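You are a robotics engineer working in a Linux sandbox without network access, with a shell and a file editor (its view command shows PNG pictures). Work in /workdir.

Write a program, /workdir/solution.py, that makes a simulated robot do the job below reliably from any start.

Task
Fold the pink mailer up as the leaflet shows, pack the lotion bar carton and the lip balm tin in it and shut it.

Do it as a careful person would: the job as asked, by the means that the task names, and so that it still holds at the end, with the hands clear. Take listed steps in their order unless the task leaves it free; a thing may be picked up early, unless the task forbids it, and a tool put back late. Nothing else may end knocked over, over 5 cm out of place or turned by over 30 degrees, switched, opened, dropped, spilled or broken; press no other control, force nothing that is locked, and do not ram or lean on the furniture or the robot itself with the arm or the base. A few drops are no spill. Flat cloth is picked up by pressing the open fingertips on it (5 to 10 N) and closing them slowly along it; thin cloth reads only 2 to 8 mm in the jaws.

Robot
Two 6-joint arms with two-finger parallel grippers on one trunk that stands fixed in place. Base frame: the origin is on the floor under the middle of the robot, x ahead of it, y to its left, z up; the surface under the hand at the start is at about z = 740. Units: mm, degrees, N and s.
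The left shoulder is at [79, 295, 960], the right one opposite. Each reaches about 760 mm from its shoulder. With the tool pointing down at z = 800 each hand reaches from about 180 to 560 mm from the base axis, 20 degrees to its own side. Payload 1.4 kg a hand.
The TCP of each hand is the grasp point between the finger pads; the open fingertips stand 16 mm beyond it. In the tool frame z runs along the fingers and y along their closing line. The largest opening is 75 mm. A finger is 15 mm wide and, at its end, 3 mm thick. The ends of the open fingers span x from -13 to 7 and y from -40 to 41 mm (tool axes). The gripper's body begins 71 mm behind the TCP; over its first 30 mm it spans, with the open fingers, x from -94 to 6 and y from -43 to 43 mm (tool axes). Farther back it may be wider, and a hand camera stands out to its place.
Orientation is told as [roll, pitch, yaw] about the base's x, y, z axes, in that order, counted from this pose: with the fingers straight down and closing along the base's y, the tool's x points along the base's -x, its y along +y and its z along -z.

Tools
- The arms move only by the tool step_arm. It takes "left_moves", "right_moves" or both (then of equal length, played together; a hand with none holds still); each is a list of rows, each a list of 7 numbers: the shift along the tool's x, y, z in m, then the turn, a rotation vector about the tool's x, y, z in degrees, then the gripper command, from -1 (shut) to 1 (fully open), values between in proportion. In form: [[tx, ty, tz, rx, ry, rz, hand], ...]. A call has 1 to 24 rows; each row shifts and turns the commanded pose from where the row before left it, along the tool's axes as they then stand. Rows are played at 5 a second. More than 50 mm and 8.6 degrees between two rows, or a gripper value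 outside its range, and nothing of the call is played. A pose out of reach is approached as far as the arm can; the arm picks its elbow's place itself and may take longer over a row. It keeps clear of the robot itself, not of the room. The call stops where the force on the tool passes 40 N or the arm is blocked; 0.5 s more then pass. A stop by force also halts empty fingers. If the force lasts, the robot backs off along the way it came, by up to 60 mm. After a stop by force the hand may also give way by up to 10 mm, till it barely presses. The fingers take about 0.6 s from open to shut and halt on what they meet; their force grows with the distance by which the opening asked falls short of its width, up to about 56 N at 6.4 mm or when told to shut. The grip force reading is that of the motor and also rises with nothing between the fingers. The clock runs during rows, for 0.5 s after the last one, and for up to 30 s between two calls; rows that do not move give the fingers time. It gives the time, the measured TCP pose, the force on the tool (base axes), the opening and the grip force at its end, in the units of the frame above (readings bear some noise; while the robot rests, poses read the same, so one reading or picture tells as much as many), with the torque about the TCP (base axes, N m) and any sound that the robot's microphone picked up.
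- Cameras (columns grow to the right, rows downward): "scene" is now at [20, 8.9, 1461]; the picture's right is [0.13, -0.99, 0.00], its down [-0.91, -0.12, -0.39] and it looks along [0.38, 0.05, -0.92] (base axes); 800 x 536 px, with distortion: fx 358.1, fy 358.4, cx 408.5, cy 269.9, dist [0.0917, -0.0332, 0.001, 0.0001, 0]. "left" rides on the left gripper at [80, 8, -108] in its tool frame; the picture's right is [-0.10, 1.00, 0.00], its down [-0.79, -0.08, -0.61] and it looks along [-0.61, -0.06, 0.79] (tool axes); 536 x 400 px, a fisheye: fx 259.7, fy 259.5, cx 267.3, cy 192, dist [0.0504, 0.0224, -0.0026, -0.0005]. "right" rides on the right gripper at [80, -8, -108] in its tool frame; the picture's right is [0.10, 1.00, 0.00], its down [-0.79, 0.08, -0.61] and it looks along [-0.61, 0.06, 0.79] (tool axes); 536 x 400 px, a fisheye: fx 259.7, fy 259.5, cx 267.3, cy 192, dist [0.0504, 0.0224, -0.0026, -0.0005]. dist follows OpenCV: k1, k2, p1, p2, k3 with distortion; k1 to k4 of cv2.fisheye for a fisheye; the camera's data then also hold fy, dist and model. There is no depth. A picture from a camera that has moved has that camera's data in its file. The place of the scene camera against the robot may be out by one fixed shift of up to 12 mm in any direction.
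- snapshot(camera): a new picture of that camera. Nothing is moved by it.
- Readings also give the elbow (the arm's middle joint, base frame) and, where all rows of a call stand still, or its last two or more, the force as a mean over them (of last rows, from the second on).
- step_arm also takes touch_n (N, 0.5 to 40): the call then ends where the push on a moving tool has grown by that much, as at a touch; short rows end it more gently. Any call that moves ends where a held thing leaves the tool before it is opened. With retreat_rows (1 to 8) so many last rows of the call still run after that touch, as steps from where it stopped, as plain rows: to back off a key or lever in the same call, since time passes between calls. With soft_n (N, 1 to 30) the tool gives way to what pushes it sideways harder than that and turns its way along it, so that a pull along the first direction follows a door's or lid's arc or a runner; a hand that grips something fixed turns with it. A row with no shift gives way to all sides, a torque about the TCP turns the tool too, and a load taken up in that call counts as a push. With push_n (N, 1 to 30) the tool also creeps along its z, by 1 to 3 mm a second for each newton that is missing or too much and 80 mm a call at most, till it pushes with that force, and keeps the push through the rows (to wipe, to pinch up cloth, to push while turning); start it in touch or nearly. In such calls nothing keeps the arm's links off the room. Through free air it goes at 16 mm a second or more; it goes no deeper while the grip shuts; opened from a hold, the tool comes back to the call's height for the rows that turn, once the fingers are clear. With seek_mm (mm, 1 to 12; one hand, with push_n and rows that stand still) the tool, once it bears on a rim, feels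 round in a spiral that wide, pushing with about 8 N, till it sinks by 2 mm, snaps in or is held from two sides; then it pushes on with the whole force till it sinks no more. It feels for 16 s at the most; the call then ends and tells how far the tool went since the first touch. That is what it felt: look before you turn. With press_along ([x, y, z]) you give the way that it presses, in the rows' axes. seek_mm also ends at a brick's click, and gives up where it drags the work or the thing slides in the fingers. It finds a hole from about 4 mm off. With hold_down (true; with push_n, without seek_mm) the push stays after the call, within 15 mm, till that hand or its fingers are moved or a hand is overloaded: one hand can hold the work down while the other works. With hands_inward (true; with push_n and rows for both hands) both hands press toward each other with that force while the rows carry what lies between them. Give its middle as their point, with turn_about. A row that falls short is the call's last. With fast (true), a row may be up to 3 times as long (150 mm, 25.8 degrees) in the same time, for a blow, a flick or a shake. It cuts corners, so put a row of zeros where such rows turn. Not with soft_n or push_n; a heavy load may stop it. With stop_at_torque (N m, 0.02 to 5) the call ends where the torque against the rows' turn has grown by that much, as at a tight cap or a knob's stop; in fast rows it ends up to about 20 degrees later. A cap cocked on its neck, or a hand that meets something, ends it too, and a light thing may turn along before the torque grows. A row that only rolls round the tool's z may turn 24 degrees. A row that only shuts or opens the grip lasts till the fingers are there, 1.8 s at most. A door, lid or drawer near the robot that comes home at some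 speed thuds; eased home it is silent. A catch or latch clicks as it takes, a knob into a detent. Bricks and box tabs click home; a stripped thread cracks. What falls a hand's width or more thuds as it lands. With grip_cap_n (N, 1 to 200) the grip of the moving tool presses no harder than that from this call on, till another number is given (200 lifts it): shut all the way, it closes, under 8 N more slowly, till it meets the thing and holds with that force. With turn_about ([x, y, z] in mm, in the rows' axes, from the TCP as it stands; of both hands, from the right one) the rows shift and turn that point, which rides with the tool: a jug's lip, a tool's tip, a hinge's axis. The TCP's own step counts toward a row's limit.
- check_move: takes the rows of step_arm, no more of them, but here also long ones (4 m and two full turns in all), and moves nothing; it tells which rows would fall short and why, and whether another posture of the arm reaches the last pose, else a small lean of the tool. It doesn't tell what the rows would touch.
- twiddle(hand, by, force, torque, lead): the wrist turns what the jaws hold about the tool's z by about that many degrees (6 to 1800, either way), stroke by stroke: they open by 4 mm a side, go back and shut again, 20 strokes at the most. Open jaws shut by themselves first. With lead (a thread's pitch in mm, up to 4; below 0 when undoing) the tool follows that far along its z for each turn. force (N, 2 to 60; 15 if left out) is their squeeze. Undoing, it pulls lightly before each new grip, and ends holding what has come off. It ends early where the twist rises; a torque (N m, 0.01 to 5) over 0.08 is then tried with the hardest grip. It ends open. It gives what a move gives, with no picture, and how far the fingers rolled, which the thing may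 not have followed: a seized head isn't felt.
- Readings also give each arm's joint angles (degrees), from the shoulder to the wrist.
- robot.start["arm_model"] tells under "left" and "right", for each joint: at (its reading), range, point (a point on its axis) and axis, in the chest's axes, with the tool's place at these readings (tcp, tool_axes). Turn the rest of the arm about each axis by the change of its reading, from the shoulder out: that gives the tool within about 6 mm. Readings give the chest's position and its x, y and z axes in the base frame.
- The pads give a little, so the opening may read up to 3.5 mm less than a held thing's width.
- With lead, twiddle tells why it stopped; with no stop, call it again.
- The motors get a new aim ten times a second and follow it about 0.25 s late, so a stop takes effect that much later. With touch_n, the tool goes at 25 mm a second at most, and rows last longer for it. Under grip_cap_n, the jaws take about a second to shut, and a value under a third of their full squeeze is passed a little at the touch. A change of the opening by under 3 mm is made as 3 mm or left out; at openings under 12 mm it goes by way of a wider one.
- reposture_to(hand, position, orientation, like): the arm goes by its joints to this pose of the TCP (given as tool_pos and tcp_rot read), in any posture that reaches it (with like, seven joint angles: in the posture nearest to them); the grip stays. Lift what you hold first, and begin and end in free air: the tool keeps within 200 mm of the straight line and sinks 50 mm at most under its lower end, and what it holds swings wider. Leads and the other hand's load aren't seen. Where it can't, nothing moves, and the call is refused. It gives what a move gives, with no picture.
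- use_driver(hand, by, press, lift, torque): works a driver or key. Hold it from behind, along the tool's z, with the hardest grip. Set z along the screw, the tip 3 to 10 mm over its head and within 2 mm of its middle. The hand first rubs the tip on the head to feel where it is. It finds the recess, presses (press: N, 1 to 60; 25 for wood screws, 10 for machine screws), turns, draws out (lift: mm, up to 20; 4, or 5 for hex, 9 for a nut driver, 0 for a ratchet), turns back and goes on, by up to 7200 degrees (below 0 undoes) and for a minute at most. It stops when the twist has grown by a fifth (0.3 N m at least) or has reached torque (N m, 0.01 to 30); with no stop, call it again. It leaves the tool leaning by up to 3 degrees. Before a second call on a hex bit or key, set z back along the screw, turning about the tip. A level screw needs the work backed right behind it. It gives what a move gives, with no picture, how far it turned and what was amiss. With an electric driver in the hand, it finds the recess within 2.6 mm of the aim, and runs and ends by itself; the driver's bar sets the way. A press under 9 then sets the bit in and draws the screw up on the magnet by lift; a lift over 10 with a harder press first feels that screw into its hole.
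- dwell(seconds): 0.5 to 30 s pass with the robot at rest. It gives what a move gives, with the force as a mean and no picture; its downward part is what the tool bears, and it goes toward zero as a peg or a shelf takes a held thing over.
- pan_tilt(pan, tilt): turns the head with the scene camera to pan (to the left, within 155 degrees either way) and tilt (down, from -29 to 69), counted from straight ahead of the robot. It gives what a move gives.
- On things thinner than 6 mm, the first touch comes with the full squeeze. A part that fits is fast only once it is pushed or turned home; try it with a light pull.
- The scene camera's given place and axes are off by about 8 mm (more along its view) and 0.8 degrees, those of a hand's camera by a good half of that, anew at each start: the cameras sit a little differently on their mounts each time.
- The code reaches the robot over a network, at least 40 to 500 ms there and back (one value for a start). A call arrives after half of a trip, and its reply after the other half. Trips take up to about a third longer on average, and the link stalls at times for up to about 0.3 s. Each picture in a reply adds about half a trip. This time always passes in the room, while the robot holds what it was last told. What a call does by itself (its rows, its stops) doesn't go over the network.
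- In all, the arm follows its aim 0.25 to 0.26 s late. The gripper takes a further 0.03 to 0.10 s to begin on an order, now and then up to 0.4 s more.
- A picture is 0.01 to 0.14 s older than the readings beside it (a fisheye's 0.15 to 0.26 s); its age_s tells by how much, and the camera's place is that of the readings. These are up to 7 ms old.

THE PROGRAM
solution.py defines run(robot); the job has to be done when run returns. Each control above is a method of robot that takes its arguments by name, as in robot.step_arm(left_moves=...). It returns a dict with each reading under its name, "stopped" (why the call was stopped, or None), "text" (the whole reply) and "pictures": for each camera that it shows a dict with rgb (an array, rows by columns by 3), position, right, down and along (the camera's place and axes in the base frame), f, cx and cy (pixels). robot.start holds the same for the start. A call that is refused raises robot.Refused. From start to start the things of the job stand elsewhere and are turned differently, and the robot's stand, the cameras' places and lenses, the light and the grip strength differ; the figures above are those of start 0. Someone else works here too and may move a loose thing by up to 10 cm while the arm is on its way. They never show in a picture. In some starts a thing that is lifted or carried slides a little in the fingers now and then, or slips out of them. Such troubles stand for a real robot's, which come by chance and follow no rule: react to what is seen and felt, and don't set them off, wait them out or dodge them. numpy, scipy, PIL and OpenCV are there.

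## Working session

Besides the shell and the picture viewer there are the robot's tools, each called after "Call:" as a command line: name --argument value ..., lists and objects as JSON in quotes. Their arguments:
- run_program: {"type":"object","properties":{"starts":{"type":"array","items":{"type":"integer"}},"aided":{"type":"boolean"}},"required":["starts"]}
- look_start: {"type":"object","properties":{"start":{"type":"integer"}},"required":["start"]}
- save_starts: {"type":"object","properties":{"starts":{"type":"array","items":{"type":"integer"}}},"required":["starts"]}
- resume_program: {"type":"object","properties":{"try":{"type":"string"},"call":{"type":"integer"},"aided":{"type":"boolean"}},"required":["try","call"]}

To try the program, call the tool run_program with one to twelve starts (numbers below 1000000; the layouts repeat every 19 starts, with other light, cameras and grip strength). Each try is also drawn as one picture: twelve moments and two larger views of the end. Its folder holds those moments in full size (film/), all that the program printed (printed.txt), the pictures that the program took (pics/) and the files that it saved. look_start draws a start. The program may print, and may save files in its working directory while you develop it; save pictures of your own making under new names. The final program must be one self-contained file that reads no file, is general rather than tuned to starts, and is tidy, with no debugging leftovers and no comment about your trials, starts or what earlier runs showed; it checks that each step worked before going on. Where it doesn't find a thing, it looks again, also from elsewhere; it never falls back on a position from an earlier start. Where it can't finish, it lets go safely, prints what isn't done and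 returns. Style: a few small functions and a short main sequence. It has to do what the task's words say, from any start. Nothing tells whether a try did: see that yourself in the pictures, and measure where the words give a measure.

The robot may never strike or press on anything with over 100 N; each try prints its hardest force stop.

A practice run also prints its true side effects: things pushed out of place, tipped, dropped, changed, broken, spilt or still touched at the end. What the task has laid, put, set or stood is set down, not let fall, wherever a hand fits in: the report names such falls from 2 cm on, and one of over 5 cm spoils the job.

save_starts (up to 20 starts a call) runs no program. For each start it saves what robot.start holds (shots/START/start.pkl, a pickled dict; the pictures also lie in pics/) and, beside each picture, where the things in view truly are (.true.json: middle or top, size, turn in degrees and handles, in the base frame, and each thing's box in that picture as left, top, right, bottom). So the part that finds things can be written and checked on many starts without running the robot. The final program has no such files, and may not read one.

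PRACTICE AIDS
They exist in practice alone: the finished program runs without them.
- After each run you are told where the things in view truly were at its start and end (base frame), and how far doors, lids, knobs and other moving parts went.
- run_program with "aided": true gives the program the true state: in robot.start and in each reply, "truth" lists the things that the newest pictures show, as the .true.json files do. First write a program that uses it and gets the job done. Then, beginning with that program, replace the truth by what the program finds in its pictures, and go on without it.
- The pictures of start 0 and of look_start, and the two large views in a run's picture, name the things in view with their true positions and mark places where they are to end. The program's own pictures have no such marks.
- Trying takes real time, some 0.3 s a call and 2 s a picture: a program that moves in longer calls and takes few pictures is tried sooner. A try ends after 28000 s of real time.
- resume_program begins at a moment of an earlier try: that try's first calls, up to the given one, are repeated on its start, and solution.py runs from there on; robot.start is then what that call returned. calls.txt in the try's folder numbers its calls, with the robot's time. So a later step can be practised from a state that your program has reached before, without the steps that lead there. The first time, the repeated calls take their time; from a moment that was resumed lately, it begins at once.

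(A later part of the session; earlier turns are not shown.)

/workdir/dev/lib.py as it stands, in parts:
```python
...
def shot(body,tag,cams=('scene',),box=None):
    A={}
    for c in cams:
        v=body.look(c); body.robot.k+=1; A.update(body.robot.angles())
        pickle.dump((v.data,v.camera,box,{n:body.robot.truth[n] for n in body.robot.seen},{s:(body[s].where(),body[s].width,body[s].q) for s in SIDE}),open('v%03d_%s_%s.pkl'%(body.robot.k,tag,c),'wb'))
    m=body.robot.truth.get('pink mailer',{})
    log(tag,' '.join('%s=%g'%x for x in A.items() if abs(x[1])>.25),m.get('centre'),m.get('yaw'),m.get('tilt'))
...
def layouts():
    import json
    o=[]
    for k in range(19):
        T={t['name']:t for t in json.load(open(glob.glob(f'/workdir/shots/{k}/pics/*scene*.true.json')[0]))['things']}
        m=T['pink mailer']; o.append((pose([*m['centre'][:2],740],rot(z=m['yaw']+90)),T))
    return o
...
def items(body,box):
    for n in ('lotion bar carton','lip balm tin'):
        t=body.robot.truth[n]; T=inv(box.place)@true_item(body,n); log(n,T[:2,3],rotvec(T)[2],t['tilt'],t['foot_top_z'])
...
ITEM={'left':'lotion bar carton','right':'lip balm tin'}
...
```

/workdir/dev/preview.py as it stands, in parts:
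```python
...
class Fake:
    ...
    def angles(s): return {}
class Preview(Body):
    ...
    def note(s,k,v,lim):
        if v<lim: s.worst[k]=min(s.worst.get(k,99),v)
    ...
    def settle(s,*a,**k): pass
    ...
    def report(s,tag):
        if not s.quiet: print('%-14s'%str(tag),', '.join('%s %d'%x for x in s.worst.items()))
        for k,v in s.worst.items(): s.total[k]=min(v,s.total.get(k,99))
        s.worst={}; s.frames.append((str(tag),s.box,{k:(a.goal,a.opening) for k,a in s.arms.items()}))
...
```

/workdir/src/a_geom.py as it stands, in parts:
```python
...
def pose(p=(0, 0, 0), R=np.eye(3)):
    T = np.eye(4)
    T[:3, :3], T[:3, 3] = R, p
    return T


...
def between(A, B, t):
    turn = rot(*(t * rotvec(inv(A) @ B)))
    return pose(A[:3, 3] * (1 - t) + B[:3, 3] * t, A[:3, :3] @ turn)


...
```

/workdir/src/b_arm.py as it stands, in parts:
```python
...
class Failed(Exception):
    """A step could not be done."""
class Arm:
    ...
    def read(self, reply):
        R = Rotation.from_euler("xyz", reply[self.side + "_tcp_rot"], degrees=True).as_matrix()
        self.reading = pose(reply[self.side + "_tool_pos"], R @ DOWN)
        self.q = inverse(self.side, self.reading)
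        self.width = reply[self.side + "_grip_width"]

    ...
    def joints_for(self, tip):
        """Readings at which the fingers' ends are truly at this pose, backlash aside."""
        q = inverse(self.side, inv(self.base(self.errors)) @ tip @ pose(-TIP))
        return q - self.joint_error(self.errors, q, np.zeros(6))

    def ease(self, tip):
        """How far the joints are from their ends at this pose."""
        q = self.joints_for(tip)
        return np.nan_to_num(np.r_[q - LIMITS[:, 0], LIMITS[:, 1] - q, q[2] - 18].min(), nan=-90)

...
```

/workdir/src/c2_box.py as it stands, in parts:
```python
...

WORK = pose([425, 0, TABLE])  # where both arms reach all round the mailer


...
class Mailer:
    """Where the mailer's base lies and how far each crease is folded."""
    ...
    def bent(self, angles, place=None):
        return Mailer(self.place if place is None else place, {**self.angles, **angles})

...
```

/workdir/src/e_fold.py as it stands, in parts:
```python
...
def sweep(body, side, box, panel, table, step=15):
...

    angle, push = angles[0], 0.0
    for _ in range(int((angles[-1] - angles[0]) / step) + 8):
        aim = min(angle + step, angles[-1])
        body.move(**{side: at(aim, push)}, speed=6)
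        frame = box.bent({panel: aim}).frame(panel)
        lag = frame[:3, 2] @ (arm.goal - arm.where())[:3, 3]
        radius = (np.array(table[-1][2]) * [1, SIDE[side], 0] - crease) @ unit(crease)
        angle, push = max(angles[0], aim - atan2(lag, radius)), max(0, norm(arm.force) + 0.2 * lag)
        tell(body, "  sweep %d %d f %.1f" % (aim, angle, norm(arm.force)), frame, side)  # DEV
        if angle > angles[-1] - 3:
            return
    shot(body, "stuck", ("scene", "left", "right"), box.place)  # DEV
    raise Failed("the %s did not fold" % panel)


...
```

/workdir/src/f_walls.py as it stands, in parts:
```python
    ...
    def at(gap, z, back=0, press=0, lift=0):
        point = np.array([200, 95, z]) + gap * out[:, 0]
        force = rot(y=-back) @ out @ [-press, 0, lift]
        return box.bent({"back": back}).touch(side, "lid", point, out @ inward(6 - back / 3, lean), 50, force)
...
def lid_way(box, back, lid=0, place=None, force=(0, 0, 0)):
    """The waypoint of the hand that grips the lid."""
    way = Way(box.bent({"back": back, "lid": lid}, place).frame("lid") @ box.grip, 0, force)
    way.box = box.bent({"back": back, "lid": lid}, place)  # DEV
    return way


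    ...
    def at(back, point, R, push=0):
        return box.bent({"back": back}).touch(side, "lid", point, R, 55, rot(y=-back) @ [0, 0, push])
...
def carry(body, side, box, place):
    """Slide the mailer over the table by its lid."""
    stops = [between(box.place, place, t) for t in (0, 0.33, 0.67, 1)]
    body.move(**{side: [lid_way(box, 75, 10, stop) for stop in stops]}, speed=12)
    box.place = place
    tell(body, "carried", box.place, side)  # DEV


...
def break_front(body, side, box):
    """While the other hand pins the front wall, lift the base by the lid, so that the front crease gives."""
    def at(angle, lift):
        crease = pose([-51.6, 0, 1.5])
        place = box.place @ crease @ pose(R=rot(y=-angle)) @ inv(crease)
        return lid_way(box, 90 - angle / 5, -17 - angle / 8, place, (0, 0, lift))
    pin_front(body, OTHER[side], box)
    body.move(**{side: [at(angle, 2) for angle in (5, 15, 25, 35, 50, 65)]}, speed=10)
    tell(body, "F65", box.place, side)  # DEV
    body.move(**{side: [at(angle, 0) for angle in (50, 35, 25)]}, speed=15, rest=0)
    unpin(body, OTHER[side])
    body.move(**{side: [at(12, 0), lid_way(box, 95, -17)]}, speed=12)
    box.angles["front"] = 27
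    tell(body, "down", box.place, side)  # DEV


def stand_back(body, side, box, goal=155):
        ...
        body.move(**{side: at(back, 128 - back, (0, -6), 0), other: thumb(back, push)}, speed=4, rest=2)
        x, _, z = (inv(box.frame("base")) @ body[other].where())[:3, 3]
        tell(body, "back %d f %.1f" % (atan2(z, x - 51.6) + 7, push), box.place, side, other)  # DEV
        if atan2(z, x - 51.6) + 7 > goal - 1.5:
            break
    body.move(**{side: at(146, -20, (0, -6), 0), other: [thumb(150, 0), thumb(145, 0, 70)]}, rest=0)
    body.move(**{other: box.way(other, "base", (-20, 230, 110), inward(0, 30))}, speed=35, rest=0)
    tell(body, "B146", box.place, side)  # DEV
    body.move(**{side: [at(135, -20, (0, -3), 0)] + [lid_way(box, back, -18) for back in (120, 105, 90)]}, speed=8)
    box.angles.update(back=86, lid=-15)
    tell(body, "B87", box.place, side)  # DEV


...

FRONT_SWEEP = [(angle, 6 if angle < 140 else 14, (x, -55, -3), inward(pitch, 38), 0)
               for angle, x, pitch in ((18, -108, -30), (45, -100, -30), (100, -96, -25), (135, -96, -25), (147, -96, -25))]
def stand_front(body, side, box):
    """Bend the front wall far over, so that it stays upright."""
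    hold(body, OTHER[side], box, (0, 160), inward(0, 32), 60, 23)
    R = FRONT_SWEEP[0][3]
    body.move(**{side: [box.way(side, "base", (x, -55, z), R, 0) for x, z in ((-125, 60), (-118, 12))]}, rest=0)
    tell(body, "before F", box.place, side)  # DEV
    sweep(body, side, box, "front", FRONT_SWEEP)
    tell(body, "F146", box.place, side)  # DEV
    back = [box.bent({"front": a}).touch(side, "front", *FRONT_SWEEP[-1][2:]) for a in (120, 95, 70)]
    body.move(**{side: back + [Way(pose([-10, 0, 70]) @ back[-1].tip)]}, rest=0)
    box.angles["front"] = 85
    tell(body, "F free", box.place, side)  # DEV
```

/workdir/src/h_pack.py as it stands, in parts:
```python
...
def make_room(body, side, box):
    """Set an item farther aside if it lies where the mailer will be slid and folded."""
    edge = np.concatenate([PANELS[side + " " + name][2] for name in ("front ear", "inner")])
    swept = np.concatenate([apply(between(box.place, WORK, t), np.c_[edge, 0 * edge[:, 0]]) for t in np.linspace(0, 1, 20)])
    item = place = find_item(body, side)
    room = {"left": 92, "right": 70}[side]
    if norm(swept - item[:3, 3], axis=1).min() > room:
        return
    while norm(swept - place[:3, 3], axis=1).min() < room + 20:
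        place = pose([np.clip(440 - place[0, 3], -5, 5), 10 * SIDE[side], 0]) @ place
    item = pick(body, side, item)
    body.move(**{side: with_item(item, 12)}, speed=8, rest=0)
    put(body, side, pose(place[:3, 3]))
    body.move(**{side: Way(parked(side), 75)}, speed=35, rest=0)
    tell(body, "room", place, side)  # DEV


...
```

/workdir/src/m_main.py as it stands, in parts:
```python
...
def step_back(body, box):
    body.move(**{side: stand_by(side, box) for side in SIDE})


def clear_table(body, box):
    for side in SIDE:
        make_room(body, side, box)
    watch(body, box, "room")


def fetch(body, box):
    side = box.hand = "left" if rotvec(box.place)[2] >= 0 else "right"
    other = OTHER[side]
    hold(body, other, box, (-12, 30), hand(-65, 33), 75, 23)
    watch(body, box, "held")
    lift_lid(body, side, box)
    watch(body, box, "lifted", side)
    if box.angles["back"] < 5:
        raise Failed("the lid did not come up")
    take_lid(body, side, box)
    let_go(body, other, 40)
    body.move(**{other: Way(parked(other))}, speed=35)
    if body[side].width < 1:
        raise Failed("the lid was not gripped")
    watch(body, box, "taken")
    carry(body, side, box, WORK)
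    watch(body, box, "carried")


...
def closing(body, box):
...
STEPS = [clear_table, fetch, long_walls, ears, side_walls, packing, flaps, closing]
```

```bash
cd /workdir; grep -A30 -E '^MARK taken' runs/075_start34/out.txt | cut -c1-200; ls runs/075_start22 | tr '\n' ' '
```

```text
MARK taken call 111 t 176.0
carried r [ 78.7 -41.9 146.6] err [ 4.7  4.5 10.1] w 2.0 F=2.2 B=73.1 lid=9.1 Rw=0.9 437 -15 746 -91.0 3
carried F=2.2 B=73.1 lid=9 Rw=0.9 [437.0, -15.0, 746.0] -91.0 3
MARK carried call 113 t 180.1
B132 r [  8.9 -50.1 122.1] err [-1.8 -3.7 -1.1] w 2.3 B=135 lid=-45.9 Lfe=0.7 Lbe=-0.6 Rbe=-0.6 Rw=0.9 436 -15 742 -91.0 0
alone r [-10.5 -48.2 120.1] err [-1.2 -1.8  0.6] w 2.0 B=134.9 lid=-31.5 Lfe=0.7 Rbe=-1.4 Rw=0.9 437 -14 741 -91.0 0
B145 r [-45.3 -48.3  98.8] err [ 2.2 -1.9  3.8] w 2.3 B=142.2 lid=-11.1 Lfe=0.7 Rbe=-10.6 Rw=0.9 437 -14 741 -91.0 0
back 151 f 8.0 r [-49.2 -45.9  92.8] err [-0.6  0.5  1.2] w 2.0 l [ 4.8 64.7 35.1] err [-1.7  2.7  4.8] w 0.0 B=150.4 lid=-22.1 Lfe=0.7 Lbe=-32.4 Rbe=-32.4 Rw=0.9 437 -14 741 -91.0 0
back 153 f 11.0 r [-49.7 -46.8  90.9] err [-0.  -0.4  1.3] w 2.0 l [ 3.2 65.  33.1] err [-2.3  3.   4.4] w 0.0 B=152.8 lid=-24.8 Lfe=0.7 Lbe=-42.2 Rbe=-42.2 Rw=0.9 437 -14 741 -91.0 0
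B146 r [-46.3 -45.6  96.6] err [-2.5  0.8 -0.8] w 2.0 B=149.1 lid=-24.3 Rbe=-36.1 Rw=0.9 436 -14 741 -92.0 0
File "b_arm.py", line 165, in move | aims.append({side: (self[side].row(p.tip, p.force, p.opening), p.opening) for side, p in points.items()}) | File "b_arm.py", line 92, in row | raise Failed("a pose
lib.Failed: a pose is out of the right arm's reach
back.pkl broken.pkl cal.pkl calls.txt carried.pkl creased.pkl film film.png front.pkl held.pkl leftearhold.pkl leftears.pkl leftheld.pkl leftpacked.pkl leftrolled.pkl leftwall.pkl lidheld.pkl lidup.pkl lifted.pkl out.txt pics printed.txt rightearhold.pkl rightears.pkl rightheld.pkl rightpacked.pkl rightrolled.pkl rightwall.pkl room.pkl shut.pkl solution.py survey_left.pkl survey_right.pkl taken.pkl v001_flat_scene.pkl v002_itemleft_scene.pkl v003_itemright_scene.pkl v004_room_scene.pkl v005_held_scene.pkl v006_lifted_scene.pkl v007_lifted_left.pkl v008_taken_scene.pkl v009_carried_scene.pkl v010_back_scene.pkl v011_back_right.pkl v012_broken_scene.pkl v013_broken_left.pkl v014_broken_right.pkl v015_front_scene.pkl v016_front_left.pkl v017_front_right.pkl v018_leftearhold_scene.pkl v019_leftearhold_left.pkl v020_leftears_scene.pkl v021_leftears_left.pkl v022_leftears_right.pkl v023_rightearhold_scene.pkl v024_rightearhold_right.pkl v025_rightears_scene.pkl v026_rightears_left.pkl v027_rightears_right.pkl v028_leftheld_scene.pkl v029_leftheld_left.pkl v030_lidup_scene.pkl v031_lidup_left.pkl v032_leftrolled_scene.pkl v033_leftwall_scene.pkl v034_leftwall_left.pkl v035_leftwall_right.pkl v036_rightheld_scene.pkl v037_rightheld_right.pkl v038_rightrolled_scene.pkl v039_rightwall_scene.pkl v040_rightwall_left.pkl v041_rightwall_right.pkl v042_itemleft_scene.pkl v043_leftpacked_scene.pkl v044_leftpacked_left.pkl v045_itemright_scene.pkl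 v046_rightpacked_scene.pkl v047_rightpacked_right.pkl v048_lidheld_scene.pkl v049_lidheld_right.pkl v050_wing_scene.pkl v051_wings_scene.pkl v052_wings_left.pkl v053_wings_right.pkl v054_creased_scene.pkl v055_creased_right.pkl v056_shut_scene.pkl v057_shut_left.pkl v058_shut_right.pkl wing.pkl wings.pkl 
```

```bash
cd /workdir; for d in runs/075*; do echo == $d; grep -E '^(F65|down l|down r|before F|carried [lr])' $d/out.txt | head -4 | sed -E 's/ [LR](fe|be|o|t|i|w)=-?[0-9.]+//g' | cut -c1-170;  grep -E '^  sweep' $d/out.txt | head -3 | sed -E 's/ [LR](fe|be|o|t|i|w)=-?[0-9.]+//g' | cut -c1-120; done; grep -n "" runs/075_start27/calls.txt | sed -n 100,116p | cut -c1-150
```

```text
== runs/075_start19
down l [-1.1  1.   6.5] err [-1.1  1.   2.5] w 47.2  286 73 741 -77.0 0
carried l [ 70.3  50.4 134.9] err [-3.4  0.3  2.8] w 2.1 B=69.8 lid=11.1 tuck=0.3 425 4 743 -89.0 2
F65 l [-65.4  55.9 201.3] err [23.2  5.8  4.6] w 2.1 F=53.8 B=65.4 lid=-0.4 tuck=-0.5 399 16 784 -84.0 54
down l [ 60.8  50.6 134.7] err [-0.4  0.6  2. ] w 2.1 B=90.5 lid=-12.4 tuck=-0.5 419 8 742 -89.0 1
  sweep 33 18 f 0.0 r [-109.3   54.5  -15.7] err [ -5.7  -0.5 -12.7] w 0.0 F=25.3 B=89.1 lid=-12.4 419 8 742 -89.0 0
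  sweep 33 21 f 2.5 r [-109.7   54.3  -12.4] err [-6.1 -0.7 -9.4] w 0.0 F=29 B=89.1 lid=-12.4 419 8 742 -89.0 0
  sweep 36 30 f 4.4 r [-109.2   53.9   -7.7] err [-6.6 -1.1 -4.7] w 0.0 F=36.4 B=89.1 lid=-12.4 419 8 742 -89.0 0
== runs/075_start20
down l [-1.6  0.7  7.4] err [-1.6  0.7  3.4] w 47.4  363 -16 741 -82.0 0
carried l [ 69.9  47.6 133.4] err [-3.7 -3.3  1.9] w 2.0 F=1.3 B=72.2 lid=10.4 414 -10 743 -90.0 1
F65 l [-65.3  56.4 200.7] err [23.1  5.5  4.5] w 2.0 F=51.5 B=68.3 lid=-1.6 tuck=-1.8 385 2 782 -85.0 52
down l [ 62.4  50.5 134.2] err [ 1.3 -0.4  2.1] w 2.0 B=90.6 lid=-12.7 tuck=-1.4 410 -7 742 -90.0 0
  sweep 33 18 f 0.0 r [-109.1   53.8  -15.2] err [ -5.5  -1.2 -12.2] w 0.0 F=24.6 B=87.8 lid=-12.7 409 -7 742 -90.0 0
  sweep 33 20 f 2.4 r [-109.1   53.   -12.8] err [-5.5 -2.  -9.8] w 0.0 F=27.4 B=87.8 lid=-12.7 409 -7 742 -90.0 0
  sweep 35 27 f 4.4 r [-109.    52.8   -9.2] err [-6.2 -2.2 -6.2] w 0.0 F=33.9 B=87.8 lid=-12.7 409 -7 742 -90.0 0
== runs/075_start22
carried l [ 69.8  49.6 132.1] err [-3.9  1.   0.5] w 2.1 F=0.4 B=72.5 lid=9.9 411 10 742 -89.0 0
F65 l [-64.   54.2 201.3] err [24.4  5.6  4.9] w 2.2 F=53.1 B=66 lid=-0.7 tuck=-0.9 384 18 783 -85.0 53
down l [ 60.9  48.2 133.1] err [-0.2 -0.4  0.9] w 2.1 B=90.1 lid=-12.5 tuck=-0.9 405 9 741 -89.0 0
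before F r [-125.6   45.1    4.9] err [-7.6 -9.9 -8.6] w 0.0 F=22.3 B=88.8 lid=-12.5 405 9 742 -89.0 0
  sweep 33 18 f 0.0 r [-109.3   52.9  -17.4] err [ -5.7  -2.1 -14.4] w 0.0 F=22.8 B=88.8 lid=-12.5 405 9 742 -89.0 0
  sweep 33 19 f 2.9 r [-109.2   51.6  -13.9] err [ -5.6  -3.4 -10.9] w 0.0 F=26.3 B=88.8 lid=-12.5 405 9 742 -89.0 0
  sweep 34 28 f 5.1 r [-108.8   52.6   -7.1] err [-5.6 -2.4 -4.1] w 0.0 F=34.3 B=88.8 lid=-12.5 405 9 742 -89.0 0
== runs/075_start24
down l [-3.5 -2.8  7. ] err [-3.5 -2.8  3. ] w 47.2  448 -75 741 -62.0 0
carried l [ 75.7  46.9 139. ] err [ 1.8 -2.7  5. ] w 2.1 F=1.9 B=74 lid=8.4 tuck=0.4 431 -6 743 -89.0 2
F65 l [-67.7  55.4 203.8] err [21.8  5.7  5.3] w 2.1 F=52.7 B=67.4 lid=-2.6 402 4 783 -85.0 53
down l [ 63.7  48.6 137. ] err [ 2.1 -1.1  2.4] w 2.1 B=92.1 lid=-14 430 -4 742 -89.0 0
  sweep 33 18 f 0.0 r [-110.    55.   -16.3] err [ -6.4  -0.  -13.3] w 0.0 F=25.4 B=88.2 lid=-14 430 -4 742 -89.0 0
  sweep 33 20 f 2.7 r [-110.2   54.8  -13.2] err [ -6.7  -0.2 -10.2] w 0.0 F=28.8 B=88.2 lid=-14 430 -4 742 -89.0 0
  sweep 35 30 f 4.7 r [-110.1   55.7   -6.7] err [-7.2  0.7 -3.7] w 0.0 F=38 B=88.2 lid=-14 430 -4 742 -89.0 0
== runs/075_start27
carried l [ 74.2  48.1 138.8] err [ 0.3 -2.2  4.2] w 2.2 F=1.6 B=74.2 lid=8.8 418 7 743 -90.0 2
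F65 l [-72.9  55.1 206.8] err [16.8  4.8  7.8] w 2.2 F=32.3 B=73.6 lid=-7 388 15 791 -85.0 52
down l [ 63.8  50.7 137.1] err [2.1 0.4 2. ] w 2.2 B=93.7 lid=-15.4 417 10 742 -90.0 0
before F r [-124.6   47.8    7.7] err [-6.6 -7.2 -5.8] w 0.0 F=14.2 B=87.8 lid=-15.5 416 10 742 -90.0 0
  sweep 33 18 f 0.0 r [-111.5   54.8  -22.2] err [ -8.   -0.2 -19.2] w 0.0 F=14.6 B=87.8 lid=-15.5 416 10 742 -90.0 0
  sweep 33 18 f 3.8 r [-112.1   53.9  -18.7] err [ -8.5  -1.1 -15.7] w 0.0 F=18.7 B=87.8 lid=-15.5 417 10 742 -90.0 0
  sweep 33 18 f 6.0 r [-112.1   52.9  -17.1] err [ -8.6  -2.1 -14.1] w 0.0 F=20.6 B=87.8 lid=-15.5 418 10 742 -90.0 0
== runs/075_start29
down l [ 0.8 -0.1  6.6] err [ 0.8 -0.1  2.6] w 47.0  324 -11 741 -89.0 0
carried l [ 71.1  49.8 132.7] err [-2.4  0.3  2.4] w 2.0 F=0.8 B=72.8 lid=9.6 418 13 743 -89.0 1
F65 l [-67.   55.2 200.4] err [20.8  5.7  5.3] w 2.0 F=53.6 B=65.4 lid=-0.8 tuck=-0.6 391 20 784 -85.0 54
down l [ 61.4  49.5 133.1] err [ 0.6 -0.1  2.2] w 2.0 B=90 lid=-12 tuck=-0.6 416 12 742 -89.0 0
  sweep 33 18 f 0.0 r [-109.5   54.7  -16.3] err [ -6.   -0.3 -13.3] w 0.0 F=25.9 B=88.5 lid=-12 416 12 742 -89.0 0
  sweep 33 18 f 2.7 r [-109.8   54.4  -14.5] err [ -6.2  -0.6 -11.5] w 0.0 F=28.2 B=88.5 lid=-12 416 12 742 -89.0 0
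  sweep 33 28 f 5.0 r [-109.9   54.3   -7.2] err [-6.4 -0.7 -4.2] w 0.0 F=36.3 B=88.5 lid=-12 416 12 742 -89.0 0
== runs/075_start31
down l [-1.4 -0.1  6.7] err [-1.4 -0.1  2.7] w 47.2  332 -109 741 -82.0 0
down r [1.6 0.  6.4] err [1.6 0.  2.4] w 46.5  332 -109 741 -82.0 0
carried l [ 70.6  48.3 135.7] err [-3.1 -2.6  3.1] w 2.0 F=1.7 B=70.6 lid=10.7 434 -13 743 -89.0 2
F65 l [-66.1  58.1 200.3] err [22.8  7.1  3.2] w 2.2 F=51.6 B=68.2 lid=-1.4 tuck=-1.5 409 -2 782 -84.0 52
  sweep 33 18 f 0.0 r [-110.8   55.4  -15.6] err [ -7.2   0.4 -12.6] w 0.0 F=24.4 B=89.1 lid=-12.8 435 -12 742 -89.0 0
  sweep 33 20 f 2.5 r [-111.2   55.2  -12.6] err [-7.6  0.2 -9.6] w 0.0 F=27.9 B=89.1 lid=-12.8 435 -12 742 -89.0 0
  sweep 35 27 f 4.4 r [-111.3   55.1   -9.6] err [-8.5  0.1 -6.6] w 0.0 F=34.2 B=89.1 lid=-12.8 435 -12 742 -89.0 0
== runs/075_start34
down l [-0.7 -1.9  6.7] err [-0.7 -1.9  2.7] w 47.2  343 109 741 -117.0 0
down r [ 0.  -0.5  8.1] err [ 0.  -0.5  4.1] w 46.0  343 109 741 -117.0 0
carried r [ 78.7 -41.9 146.6] err [ 4.7  4.5 10.1] w 2.0 F=2.2 B=73.1 lid=9.1 437 -15 746 -91.0 3
100:100 165.1 s step_arm
101:101 165.1 s snapshot
102:102 165.3 s snapshot
103:103 167.9 s step_arm
104:104 170.7 s step_arm
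105:105 175.7 s step_arm
106:106 177.9 s step_arm
107:107 180.5 s step_arm
108:108 182.1 s step_arm
109:109 184.1 s step_arm
110:110 186.7 s step_arm
111:111 186.8 s snapshot
112:112 186.9 s snapshot
113:113 187.1 s snapshot
114:114 189.1 s step_arm
115:115 191.9 s step_arm
116:116 195.1 s step_arm
```

```bash
cd /workdir; cat > /tmp/e1.py <<'E'
import sys; sys.path.insert(0,'/workdir/dev')
from lib import *
n,d,(box,_)=pickle.load(open('runs/075_start34/carried.pkl','rb'))
arm=d['arms']['right']; print(arm.errors, box.grip[:3,3])
for x in (415,425,437,445):
  for y in (-15,0,15):
    box.place=pose([x,y,740],rot(z=-1))
    print(x,y,[ (round(arm.ease(lid_way(box,b,l).tip))) for b,l in ((75,10),(120,-18),(105,-18),(90,-18),(95,-17))], arm.joints_for(lid_way(box,90,-18).tip))
E
python3 /tmp/e1.py; cat dev/preview.py | head -70; cat dev/pall.py
```

```text
[ -0.1  -0.2  -6.3  -0.6 -33.8  13.8   2.9  -0.5  -0.5   0.4  -3.4   0.5   3.   -0.4  -0.3   0.2   0.   -0.    0.4   0.2   0.   -3. ] [188.9 -46.4   0. ]
415 -15 [27, 43, 38, -7, 17] [ 11.5  72.7  20.4  94.5  35.9 -65.7]
415 0 [29, 44, 38, -5, 19] [ 13.1  73.5  18.6  93.2  35.9 -63. ]
415 15 [31, 45, 39, -90, 21] [nan nan nan nan nan nan]
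425 -15 [24, 43, 36, -90, 14] [nan nan nan nan nan nan]
425 0 [26, 44, 38, -90, 16] [nan nan nan nan nan nan]
425 15 [28, 45, 39, -90, 17] [nan nan nan nan nan nan]
437 -15 [21, 42, 34, -90, 8] [nan nan nan nan nan nan]
437 0 [22, 43, 36, -90, 10] [nan nan nan nan nan nan]
437 15 [24, 44, 38, -90, 12] [nan nan nan nan nan nan]
445 -15 [17, 42, 32, -90, 3] [nan nan nan nan nan nan]
445 0 [19, 43, 34, -90, 5] [nan nan nan nan nan nan]
445 15 [21, 44, 36, -90, 6] [nan nan nan nan nan nan]
"""offline kinematic preview with clearance report"""
import sys; sys.path.insert(0,'/workdir/dev')
import lib, kin
from lib import *
from scipy.spatial import cKDTree
SEC=np.array([(16,-3,7,2.5),(0,-19,6.5,5),(-20,-43,6.5,12),(-45,-75,6.5,27),(-62,-94,6.5,30),(-71,-94,6.5,30)],float)
def _finger():
    P=[]
    for z in np.r_[np.arange(16,-20,-3.),np.arange(-20,-72,-5.)]:
        a,b,t=[np.interp(-z,-SEC[:,0],SEC[:,i]) for i in (1,2,3)]
        for x in np.linspace(a,b,int((b-a)/4)+2):
            tt=2.5+(t-2.5)*min(1,(x-a)/(b-a)*2+.3)
            P+=[(x,0,z),(x,tt,z)]
        P+=[(b,y,z) for y in np.arange(0,t,4)]
    return np.array(P)
def _box(lo,hi,d=5):
    g=np.stack(np.meshgrid(*[np.linspace(a,b,int((b-a)/d)+2) for a,b in zip(lo,hi)],indexing='ij'),-1).reshape(-1,3)
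    return g[((abs(g-lo)<1e-6)|(abs(g-hi)<1e-6)).any(1)]
def _caps(a,b,r):
    a,b=np.array(a,float),np.array(b,float); d=unit(b-a); u=unit(np.cross(d,[.3,.5,.8])); v=np.cross(d,u); L=norm(b-a)
    return np.array([a+d*t+(u*np.cos(p)+v*np.sin(p))*np.sqrt(max(0,r*r-(t-np.clip(t,0,L))**2)) for t in np.arange(-r+2,L+r,10) for p in np.arange(0,6.28,.35)])
FING=_finger(); BODY=np.r_[_box([-94,-48,-101],[6,48,-71]),_caps([-44,0,-110],[-44,0,-166],33)]
CAM=np.r_[_box([64,-8,-124],[96,24,-92]),_box([6,0,-108],[66,16,-95])]
def parts(side,T,w):
    s=SIDE[side]; f=FING+[0,max(w,3)/2,0]; f=np.r_[f,f*[1,-1,1]]
    o={'tip':apply(T,f[f[:,2]>-8]),'finger':apply(T,f[f[:,2]<=-8]),'body':apply(T,BODY),'cam':apply(T,CAM*[1,s,1])}
    q=inverse(side,T)
    if not np.isnan(q).any():
        a,b,c,wr=kin.fk(side,q,True)[1]; o['arm']=np.r_[_caps(c,wr,36),_caps(b,c,36)]
    return o
def panel_dist(box,name,P):
    L=apply(inv(box.frame(name)),P); o=np.array(PANELS[name][2],float)
    m=(abs(L[:,2])<40)&(L[:,:2]>o.min(0)-40).all(1)&(L[:,:2]<o.max(0)+40).all(1)
    if not m.any(): return 40
    L=L[m]; e=np.roll(o,-1,0)-o; r=L[:,None,:2]-o; t=np.clip((r*e).sum(-1)/(e*e).sum(-1),0,1); d=norm(r-t[...,None]*e,axis=-1).min(1)
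    ins=(((o[:,1]>L[:,1:2])!=(np.roll(o,-1,0)[:,1]>L[:,1:2]))&(r[...,0]<e[:,0]*r[...,1]/(e[:,1]+1e-9))).sum(1)%2==1
    dist=np.where(ins,abs(L[:,2]),np.hypot(d,L[:,2]))-1.5
    cut=ins&(abs(L[:,2])<1.0)
    return -d[cut].max() if cut.any() else dist.min()
CAL=pickle.load(open('/workdir/runs/050_start%s/cal.pkl'%os.environ.get('CAL','7'),'rb'))[1]['arms']
class Fake:
    Refused=Exception; n=0; k=0; truth={}; seen=set()
    def __init__(s): s.start=pickle.load(open('/workdir/shots/3/start.pkl','rb'))
    def angles(s): return {}
class Preview(Body):
    def __init__(s):
        super().__init__(Fake()); s.box=None; s.worst={}; s.frames=[]; s.reply={'time':0}; s.quiet=False; s.total={}
        for side,a in s.arms.items():
            a.errors=CAL[side].errors.copy() if CAL else a.errors*0; a.goal=parked(side)@pose(TIP); a.sent=parked(side); a.q=a.joints_for(a.goal); a.cmd=a.sent
            def row(tip,force,opening,trim=0,a=a):
                try: a.cmd=Arm.row(a,tip,force,opening,trim)
                except Failed: s.note(a.side[0]+' REACH',-99,0); a.goal,a.force,a.opening=tip,force,opening; return a.cmd
                if np.isnan(a.cmd).any(): a.way=np.zeros(6); a.cmd=tip@pose(-TIP)
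                s.check(a); return a.cmd
            a.row=row; a.where=lambda a=a:a.goal
        PV[0]=s
    def note(s,k,v,lim):
        if v<lim: s.worst[k]=min(s.worst.get(k,99),v)
    def check(s,a):
        c=a.side[0]; o=s[OTHER[a.side]]; q=a.joints_for(a.goal); qc=q+a.give(q,a.force)
        for j in range(6): s.note('%s J%d'%(c,j+1),min(min(q[j],qc[j])-(LIMITS[j,0] if j!=2 else 20),LIMITS[j,1]-max(q[j],qc[j])),10)
        P=parts(a.side,a.goal@pose(-TIP),a.opening); C=np.concatenate(list(parts(a.side,a.cmd,a.opening).values())); A=np.concatenate(list(P.values()))
        for k in ('finger','body','cam'): s.note(c+' '+k+'/table',P[k][:,2].min()-TABLE,30 if k=='cam' else 10)
        for tag,X in (('',A),('*',C)): s.note(c+' plate'+tag,np.hypot(np.maximum(X[:,0]-158,0),np.maximum(abs(X[:,2]-883)-10,0)).min(),35)
        for tag,X,T in (('',A,o.goal@pose(-TIP)),('*',C,o.cmd)):
            s.note('hands'+tag,cKDTree(X[::2]).query(np.concatenate(list(parts(o.side,T,o.opening).values()))[::2],distance_upper_bound=70)[0].min(),55)
        s.note('far',-A[A[:,2]<1000,0].max() if (A[:,2]<1000).any() else 0,-570)
        if s.box is not None:
            for arm in (a,o):
                PP=P if arm is a else parts(o.side,o.goal@pose(-TIP),o.opening)
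"""pall.py first last layouts..."""
import sys; sys.path.insert(0,'/workdir/dev')
from preview import *
import preview
L=layouts(); a,z=int(sys.argv[1]),int(sys.argv[2])
preview.panel_dist=lambda *a:40
for k in map(int,sys.argv[3:]) if sys.argv[3:] else range(19):
    M,T=L[k]; b=Preview(); b.quiet=True; b.sounds=''; box=b.box=Mailer(M)
    lib.find_item=lambda body,side:pose([*T[ITEM[side]]['centre'][:2],740],rot(z=T[ITEM[side]]['yaw']*(side=='left')))
    out=[]
    def rep(tag,b=b):
        w={n:v for n,v in b.worst.items() if not(n=='far' and v>-600) and 'finger/table' not in n and not('hands' in n and v>40) and not ('plate' in n and v>25)}
        if w: out.append(str(tag)[:12]+': '+', '.join('%s %d'%x for x in w.items()))
        b.worst={}
    b.report=rep
    for f in STEPS[a:z]: f(b,box)
    print(k,' | '.join(out),flush=True)
```

```bash
cd /workdir; sed -n 70,119p dev/preview.py; python3 - <<'E'
import re
def sub(f,a,b):
    s=open(f).read(); assert a in s,(f,a); open(f,'w').write(s.replace(a,b))
sub('src/f_walls.py','''[lid_way(box, back, -18) for back in (120, 105, 90)]''','''[lid_way(box, *row) for row in ((120, -18), (105, -18), (95, -13))]''')
sub('src/f_walls.py','''for angle in (5, 15, 25, 35, 50, 65)]''','''for angle in (13, 25, 35, 50, 62, 70)]''')
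sub('src/f_walls.py','''[at(12, 0), lid_way(box, 95, -17)]''','''[at(13, 0), lid_way(box, 95, -13)]''')
sub('src/f_walls.py','''for x, z in ((-125, 60), (-118, 12))]}, rest=0)
''','''for x, z in ((-125, 60), (-118, 12))]})
    body.settle(side, within=2)
''')
sub('src/f_walls.py','6 if angle < 140 else 14','7 if angle < 140 else 14')
sub('src/e_fold.py','''norm(arm.force) + 0.2 * lag)''','''norm(arm.force) + (0.2 if aim < angles[-1] else 0.35) * lag)''')
sub('src/e_fold.py','''        if angle > angles[-1] - 3:
            return
    shot(body, "stuck", ("scene", "left", "right"), box.place)  # DEV
    raise Failed("the %s did not fold" % panel)''','''        if angle > angles[-1] - 4:
            return
    if angle < angles[-1] - 9:
        shot(body, "stuck", ("scene", "left", "right"), box.place)  # DEV
        raise Failed("the %s did not fold" % panel)''')
sub('src/c2_box.py','''WORK = pose([425, 0, TABLE])  # where both arms reach all round the mailer
''','''def work_place(blank):
    """Where both arms reach all round the mailer, and no nearer the table's edge than is needed for that."""
    return pose([np.clip(blank[0, 3] - 8, 425, 445), 0, TABLE])
''')
sub('src/h_pack.py','between(box.place, WORK, t)','between(box.place, box.work, t)')
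sub('src/m_main.py','carry(body, side, box, WORK)','carry(body, side, box, box.work)')
sub('src/m_main.py','''def clear_table(body, box):
''','''def clear_table(body, box):
    box.work = work_place(box.place)
''')
E
cat > dev/reach.py <<'E'
"""reach.py : joint margins of the whole sequence for the calibrations of all runs"""
import sys; sys.path.insert(0,'/workdir/dev')
from preview import *
import preview
L=layouts()
def check(s,a):
    c=a.side[0]; q=a.joints_for(a.goal)
    for j in range(6): s.note('%sJ%d'%(c,j+1),min(q[j]-(LIMITS[j,0] if j!=2 else 18),LIMITS[j,1]-q[j]),LIM)
Preview.check=check
LIM=float(os.environ.get('LIM',6))
for f in sorted(glob.glob('/workdir/runs/%s/cal.pkl'%sys.argv[1])):
    k=int(re.search(r'start(\d+)',f)[1]); n,d,M=pickle.load(open(f,'rb')); preview.CAL=d['arms']; T=L[k%19][1]
    if len(sys.argv)>2: M=L[int(sys.argv[2])][0]; M=d['to_mine']@M; T=L[int(sys.argv[2])][1]
    b=Preview(); b.quiet=True; b.sounds=''; box=b.box=Mailer(M)
    lib.find_item=lambda body,side,*a:d['to_mine']@pose([*T[ITEM[side]]['centre'][:2],740],rot(z=T[ITEM[side]]['yaw']*(side=='left')))
    out=[]
    def rep(tag,b=b):
        if b.worst: out.append(str(tag)[:12]+': '+', '.join('%s %d'%x for x in b.worst.items()))
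        b.worst={}
    b.report=rep
    for f in STEPS: f(b,box)
    print(k,d['to_mine'][:2,3],box.work[0,3].round(),' | '.join(out),flush=True)
E
time python3 dev/reach.py '075*' 7
```

```text
                PP=P if arm is a else parts(o.side,o.goal@pose(-TIP),o.opening)
                for k,X in PP.items():
                    for n in PANELS: s.note('%s %s/%s'%(arm.side[0],k,n),panel_dist(s.box,n,X),{'tip':-1,'finger':-.5}.get(k,8))
    def play(s,aims,**k):
        for side in aims[0]:
            a=s[side]; q=a.joints_for(a.goal); a.sent=a.cmd; a.width=max(a.opening,3)
            if not np.isnan(q).any(): a.q=q
    def settle(s,*a,**k): pass
    def cap_grip(s,*a,**k): pass
    def report(s,tag):
        if not s.quiet: print('%-14s'%str(tag),', '.join('%s %d'%x for x in s.worst.items()))
        for k,v in s.worst.items(): s.total[k]=min(v,s.total.get(k,99))
        s.worst={}; s.frames.append((str(tag),s.box,{k:(a.goal,a.opening) for k,a in s.arms.items()}))
    def draw(s,pat='',views=((-140,30),),cols=4,path='/tmp/p.png'):
        import re; from scipy.spatial import ConvexHull
        o=[]
        for tag,box,hands in s.frames:
            if not re.search(pat,tag): continue
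            for az,el in views:
                im=np.full((300,400,3),255,np.uint8); V=np.array([[-sin(az),cos(az),0],[cos(az)*sin(el),sin(az)*sin(el),-cos(el)],[cos(az)*cos(el),sin(az)*cos(el),sin(el)]]); c=box.place[:3,3]+[0,0,80]
                P=[];C=[]
                for n,(_,_,ol) in PANELS.items():
                    ol=np.array(ol,float); m=np.zeros((600,600),np.uint8); cv2.fillPoly(m,[np.int32(ol+300)],1); cv2.polylines(m,[np.int32(ol+300)],True,2); y,x=np.nonzero(m)
                    F=box.frame(n); P.append(apply(F,np.c_[x-300,y-300,0*x])); C.append(np.where(m[y,x][:,None]==2,[90,0,0],np.array([255,170,190])*(.65+.35*abs(F[:3,2]@[.3,.5,.81]))))
                for side,(T,w) in hands.items():
                    for k,X in parts(side,T@pose(-TIP),w).items():
                        for d in ((0,0),(1.2,0),(0,1.2),(1.2,1.2)): P.append(X+V[0]*d[0]+V[1]*d[1]); C.append(np.tile({'tip':[255,0,0],'finger':[0,0,0],'body':[90,90,160],'cam':[0,150,0],'arm':[170,170,170]}[k],(len(X),1)))
                P=(np.concatenate(P)-c)@V.T; C=np.concatenate(C); i=np.argsort(P[:,2]); u=np.int32(P[i,:2]*.8+[200,150]); m=(u>=0).all(1)&(u<[400,300]).all(1); im[u[m,1],u[m,0]]=C[i][m]
                cv2.putText(im,tag,(3,14),0,.5,(0,0,255),1); o.append(im)
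        while len(o)%cols: o.append(o[0]*0)
        cv2.imwrite(path,np.vstack([np.hstack(o[i:i+cols]) for i in range(0,len(o),cols)])[...,::-1])
PV=[None]
_way=Mailer.way
def way(self,*a,**k):
    w=_way(self,*a,**k); w.box=self.bent({}); return w
Mailer.way=way
_tow=Way.toward
def toward(self,other,t):
    b=getattr(other,'box',None); s=PV[0]
    if b is not None:
        if not hasattr(self,'box'): self.box=s.box or b
        a=self.box; s.box=Mailer(between(a.place,b.place,t),{k:a.angles[k]*(1-t)+b.angles[k]*t for k in a.angles})
    return _tow(self,other,t)
Way.toward=toward

def _tell(body,tag,*a):
    if not tag.startswith(' '): body.report(tag)
lib.tell=_tell; lib.shot=lambda *a,**k:None; lib.mark=lambda *a,**k:None
lib.see=lambda body,box,tag,*a:body.report(tag)
lib.watch=lambda body,box,tag,*a:body.report(tag)
19 [-8.85 -1.29] 434.0 astride: rJ4 1, r REACH -99
20 [5.47 2.92] 445.0 astride: r REACH -99, rJ4 4
22 [ 5.35 -7.38] 445.0 
24 [-3.53  6.78] 439.0 behind: r REACH -99 | creased: r REACH -99 | astride: rJ4 1, r REACH -99 | tucked: r REACH -99
27 [  7.17 -10.22] 445.0 astride: r REACH -99, rJ4 5
29 [  1.91 -11.19] 444.0 astride: rJ4 1, r REACH -99 | tucked: rJ4 5
31 [-16.88  11.8 ] 426.0 astride: r REACH -99 | tucked: rJ4 0
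34 [-6.13 11.61] 439.0 broken: rJ4 0 | behind: rJ4 4, r REACH -99 | creased: r REACH -99, rJ3 2 | astride: rJ4 3, r REACH -99 | tucked: r REACH -99, rJ4 0
real	0m14.499s
user	0m14.420s
sys	0m0.111s
```

```bash
cd /workdir; cat > /tmp/e2.py <<'E'
import sys; sys.path.insert(0,'/workdir/dev')
from preview import *
import preview
def check(s,a):
    c=a.side[0]; q=a.joints_for(a.goal)
    for j in range(6): s.note('%sJ%d'%(c,j+1),min(q[j]-(LIMITS[j,0] if j!=2 else 18),LIMITS[j,1]-q[j]),99)
Preview.check=check
cals=[pickle.load(open(f,'rb'))[1]['arms'] for f in sorted(glob.glob('/workdir/runs/075*/cal.pkl'))]
B=pickle.load(open('runs/075_start22/wings.pkl','rb'))[2][0]
for x,y,yaw in [(x,y,0) for x in (385,400,415,425) for y in (-30,0,30)]+[(410,0,a) for a in (-15,-8,8,15)]:
    o=[]
    for c in cals:
        preview.CAL=c; b=Preview(); b.quiet=True; box=b.box=B.bent({},pose([x,y,740],rot(z=yaw))); step_back(b,box); b.worst={}
        closing(b,box); k=min(b.total,key=b.total.get); o.append('%s %d'%(k,b.total[k]))
    print(x,y,yaw,o)
E
python3 /tmp/e2.py
```

```text
385 -30 0 ['rJ4 26', 'rJ3 29', 'rJ3 29', 'rJ4 19', 'rJ3 30', 'rJ4 28', 'rJ4 19', 'rJ4 14']
385 0 0 ['rJ4 28', 'rJ4 32', 'lJ5 28', 'rJ4 21', 'lJ5 29', 'rJ4 29', 'rJ4 21', 'rJ4 16']
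385 30 0 ['rJ4 29', 'lJ5 32', 'lJ5 28', 'rJ4 22', 'lJ5 29', 'rJ4 30', 'rJ4 22', 'rJ4 17']
400 -30 0 ['rJ4 23', 'rJ4 27', 'lJ5 29', 'rJ4 16', 'rJ4 29', 'rJ4 24', 'rJ4 16', 'rJ4 10']
400 0 0 ['rJ4 24', 'rJ4 29', 'lJ5 28', 'rJ4 17', 'lJ5 29', 'rJ4 26', 'rJ4 17', 'rJ4 12']
400 30 0 ['rJ4 25', 'rJ4 30', 'lJ5 28', 'rJ4 18', 'lJ5 29', 'rJ4 26', 'rJ4 18', 'rJ4 13']
415 -30 0 ['rJ4 19', 'rJ4 23', 'lJ5 29', 'rJ4 12', 'rJ4 26', 'rJ4 21', 'rJ4 12', 'rJ4 6']
415 0 0 ['rJ4 20', 'rJ4 25', 'lJ5 28', 'rJ4 13', 'rJ4 27', 'rJ4 22', 'rJ4 13', 'rJ4 7']
415 30 0 ['rJ4 21', 'rJ4 26', 'lJ5 28', 'rJ4 13', 'rJ4 27', 'rJ4 22', 'rJ4 13', 'rJ4 7']
425 -30 0 ['rJ4 16', 'rJ4 21', 'rJ4 28', 'rJ4 9', 'rJ4 23', 'rJ4 18', 'rJ4 9', 'rJ4 3']
425 0 0 ['rJ4 18', 'rJ4 23', 'lJ5 28', 'rJ4 9', 'rJ4 25', 'rJ4 19', 'rJ4 9', 'rJ4 3']
425 30 0 ['rJ4 18', 'rJ4 24', 'lJ5 28', 'rJ3 4', 'rJ4 25', 'rJ4 19', 'r REACH -99', 'r REACH -99']
410 0 -15 ['lJ6 18', 'lJ6 23', 'lJ6 14', 'lJ6 19', 'lJ6 12', 'lJ6 17', 'lJ6 18', 'lJ6 15']
410 0 -8 ['lJ5 29', 'lJ5 31', 'lJ6 27', 'rJ4 27', 'lJ6 24', 'lJ6 30', 'rJ4 27', 'rJ4 22']
410 0 8 ['rJ4 8', 'rJ4 14', 'rJ4 20', 'r REACH -99', 'rJ4 16', 'rJ4 10', 'r REACH -99', 'r REACH -99']
410 0 15 ['r REACH -99', 'rJ4 0', 'rJ4 9', 'r REACH -99', 'rJ4 3', 'r REACH -99', 'r REACH -99', 'r REACH -99']
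```

```bash
cd /workdir; cat > /tmp/e3.py <<'E'
import sys; sys.path.insert(0,'/workdir/dev')
from preview import *
import preview
def check(s,a):
    c=a.side[0]; q=a.joints_for(a.goal)
    for j in range(6): s.note('%sJ%d'%(c,j+1),min(q[j]-(LIMITS[j,0] if j!=2 else 18),LIMITS[j,1]-q[j]),99)
Preview.check=check
cals=[pickle.load(open(f,'rb'))[1]['arms'] for f in sorted(glob.glob('/workdir/runs/075*/cal.pkl'))]
lib.find_item=lambda body,side,*a:pose([450,330*SIDE[side],740],rot(z=-90*(side=='left')))
for mk,f in (('broken',lambda b,box:stand_front(b,'right',box)),('broken',lambda b,box:stand_front(b,'left',box)),('front',ears),('rightears',side_walls),('rightwall',packing),('rightpacked',flaps)):
  B=pickle.load(open('runs/075_start22/%s.pkl'%mk,'rb'))[2][0]
  for x,y,yaw in [(400,0,0),(415,0,0),(430,0,0),(410,0,-6)]:
    o=[]
    for c in cals:
        preview.CAL=c; b=Preview(); b.quiet=True; box=b.box=B.bent({},pose([x,y,740],rot(z=yaw))); step_back(b,box); b.worst={}
        f(b,box); b.report(''); k=min(b.total,key=b.total.get); o.append('%s %d'%(k,b.total[k]))
    print(mk,x,y,yaw,*o,sep=' | ')
E
python3 /tmp/e3.py
```

```text
broken | 400 | 0 | 0 | rJ3 33 | rJ3 30 | rJ3 31 | rJ3 34 | rJ3 32 | rJ3 34 | rJ3 34 | rJ3 34
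broken | 415 | 0 | 0 | rJ3 35 | rJ3 33 | rJ3 33 | rJ3 37 | rJ3 35 | rJ3 36 | rJ3 37 | rJ3 36
broken | 430 | 0 | 0 | rJ3 38 | rJ3 35 | rJ3 35 | rJ3 39 | rJ3 37 | rJ3 39 | rJ3 39 | lJ6 39
broken | 410 | 0 | -6 | rJ3 36 | rJ3 33 | lJ6 33 | lJ6 37 | lJ6 30 | lJ6 36 | lJ6 35 | lJ6 32
broken | 400 | 0 | 0 | lJ3 31 | lJ3 29 | lJ3 30 | lJ3 32 | lJ3 28 | lJ3 30 | lJ3 37 | lJ3 37
broken | 415 | 0 | 0 | lJ3 33 | lJ3 31 | lJ3 32 | lJ3 35 | lJ3 30 | lJ3 33 | rJ6 39 | rJ4 39
broken | 430 | 0 | 0 | lJ3 36 | lJ3 33 | lJ3 34 | lJ3 37 | lJ3 32 | lJ3 35 | rJ6 38 | rJ4 36
broken | 410 | 0 | -6 | lJ3 30 | lJ3 29 | lJ3 29 | lJ3 32 | lJ3 27 | lJ3 30 | lJ3 37 | lJ6 35
front | 400 | 0 | 0 | lJ3 10 | lJ3 5 | rJ3 6 | lJ3 10 | rJ3 8 | lJ3 11 | lJ3 16 | lJ3 13
front | 415 | 0 | 0 | lJ3 14 | lJ3 8 | rJ3 9 | lJ3 14 | rJ3 11 | rJ3 14 | lJ3 19 | lJ3 16
front | 430 | 0 | 0 | lJ3 17 | lJ3 12 | rJ3 13 | lJ3 17 | rJ3 14 | rJ3 18 | lJ3 23 | lJ3 19
front | 410 | 0 | -6 | rJ3 8 | rJ3 4 | rJ3 2 | rJ3 10 | rJ3 4 | rJ3 7 | rJ3 12 | rJ3 13
rightears | 400 | 0 | 0 | lJ5 27 | lJ5 30 | lJ5 25 | lJ5 30 | lJ5 26 | lJ5 32 | lJ5 31 | rJ5 33
rightears | 415 | 0 | 0 | lJ5 27 | lJ5 30 | lJ5 25 | lJ5 30 | lJ5 26 | lJ5 32 | lJ5 31 | rJ5 33
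rightears | 430 | 0 | 0 | lJ5 27 | lJ5 30 | lJ5 25 | lJ5 30 | lJ5 26 | lJ5 32 | lJ5 31 | rJ5 33
rightears | 410 | 0 | -6 | lJ5 25 | lJ5 28 | lJ5 23 | lJ5 28 | lJ5 24 | lJ5 29 | lJ5 28 | lJ5 31
rightwall | 400 | 0 | 0 | lJ6 17 | lJ6 23 | lJ6 21 | lJ6 17 | lJ6 23 | lJ6 17 | lJ6 18 | lJ6 22
rightwall | 415 | 0 | 0 | lJ6 17 | lJ6 23 | lJ6 21 | lJ6 17 | lJ6 23 | lJ6 17 | lJ6 18 | lJ6 22
rightwall | 430 | 0 | 0 | lJ6 17 | lJ6 23 | lJ6 21 | lJ6 17 | lJ6 23 | lJ6 17 | lJ6 18 | lJ6 22
rightwall | 410 | 0 | -6 | lJ6 17 | lJ6 23 | lJ6 21 | lJ6 17 | lJ6 23 | lJ6 17 | lJ6 18 | lJ6 22
rightpacked | 400 | 0 | 0 | lJ5 11 | lJ5 14 | lJ5 10 | lJ5 14 | lJ5 11 | rJ5 14 | lJ5 14 | rJ5 14
rightpacked | 415 | 0 | 0 | lJ5 11 | lJ5 14 | lJ5 9 | lJ5 14 | lJ5 10 | rJ5 14 | lJ5 14 | rJ5 14
rightpacked | 430 | 0 | 0 | lJ5 11 | lJ5 14 | lJ5 9 | lJ5 14 | lJ5 10 | rJ5 13 | lJ5 14 | rJ5 14
rightpacked | 410 | 0 | -6 | lJ5 10 | lJ5 13 | lJ5 9 | lJ5 13 | lJ5 10 | lJ5 16 | lJ5 13 | lJ5 15
```

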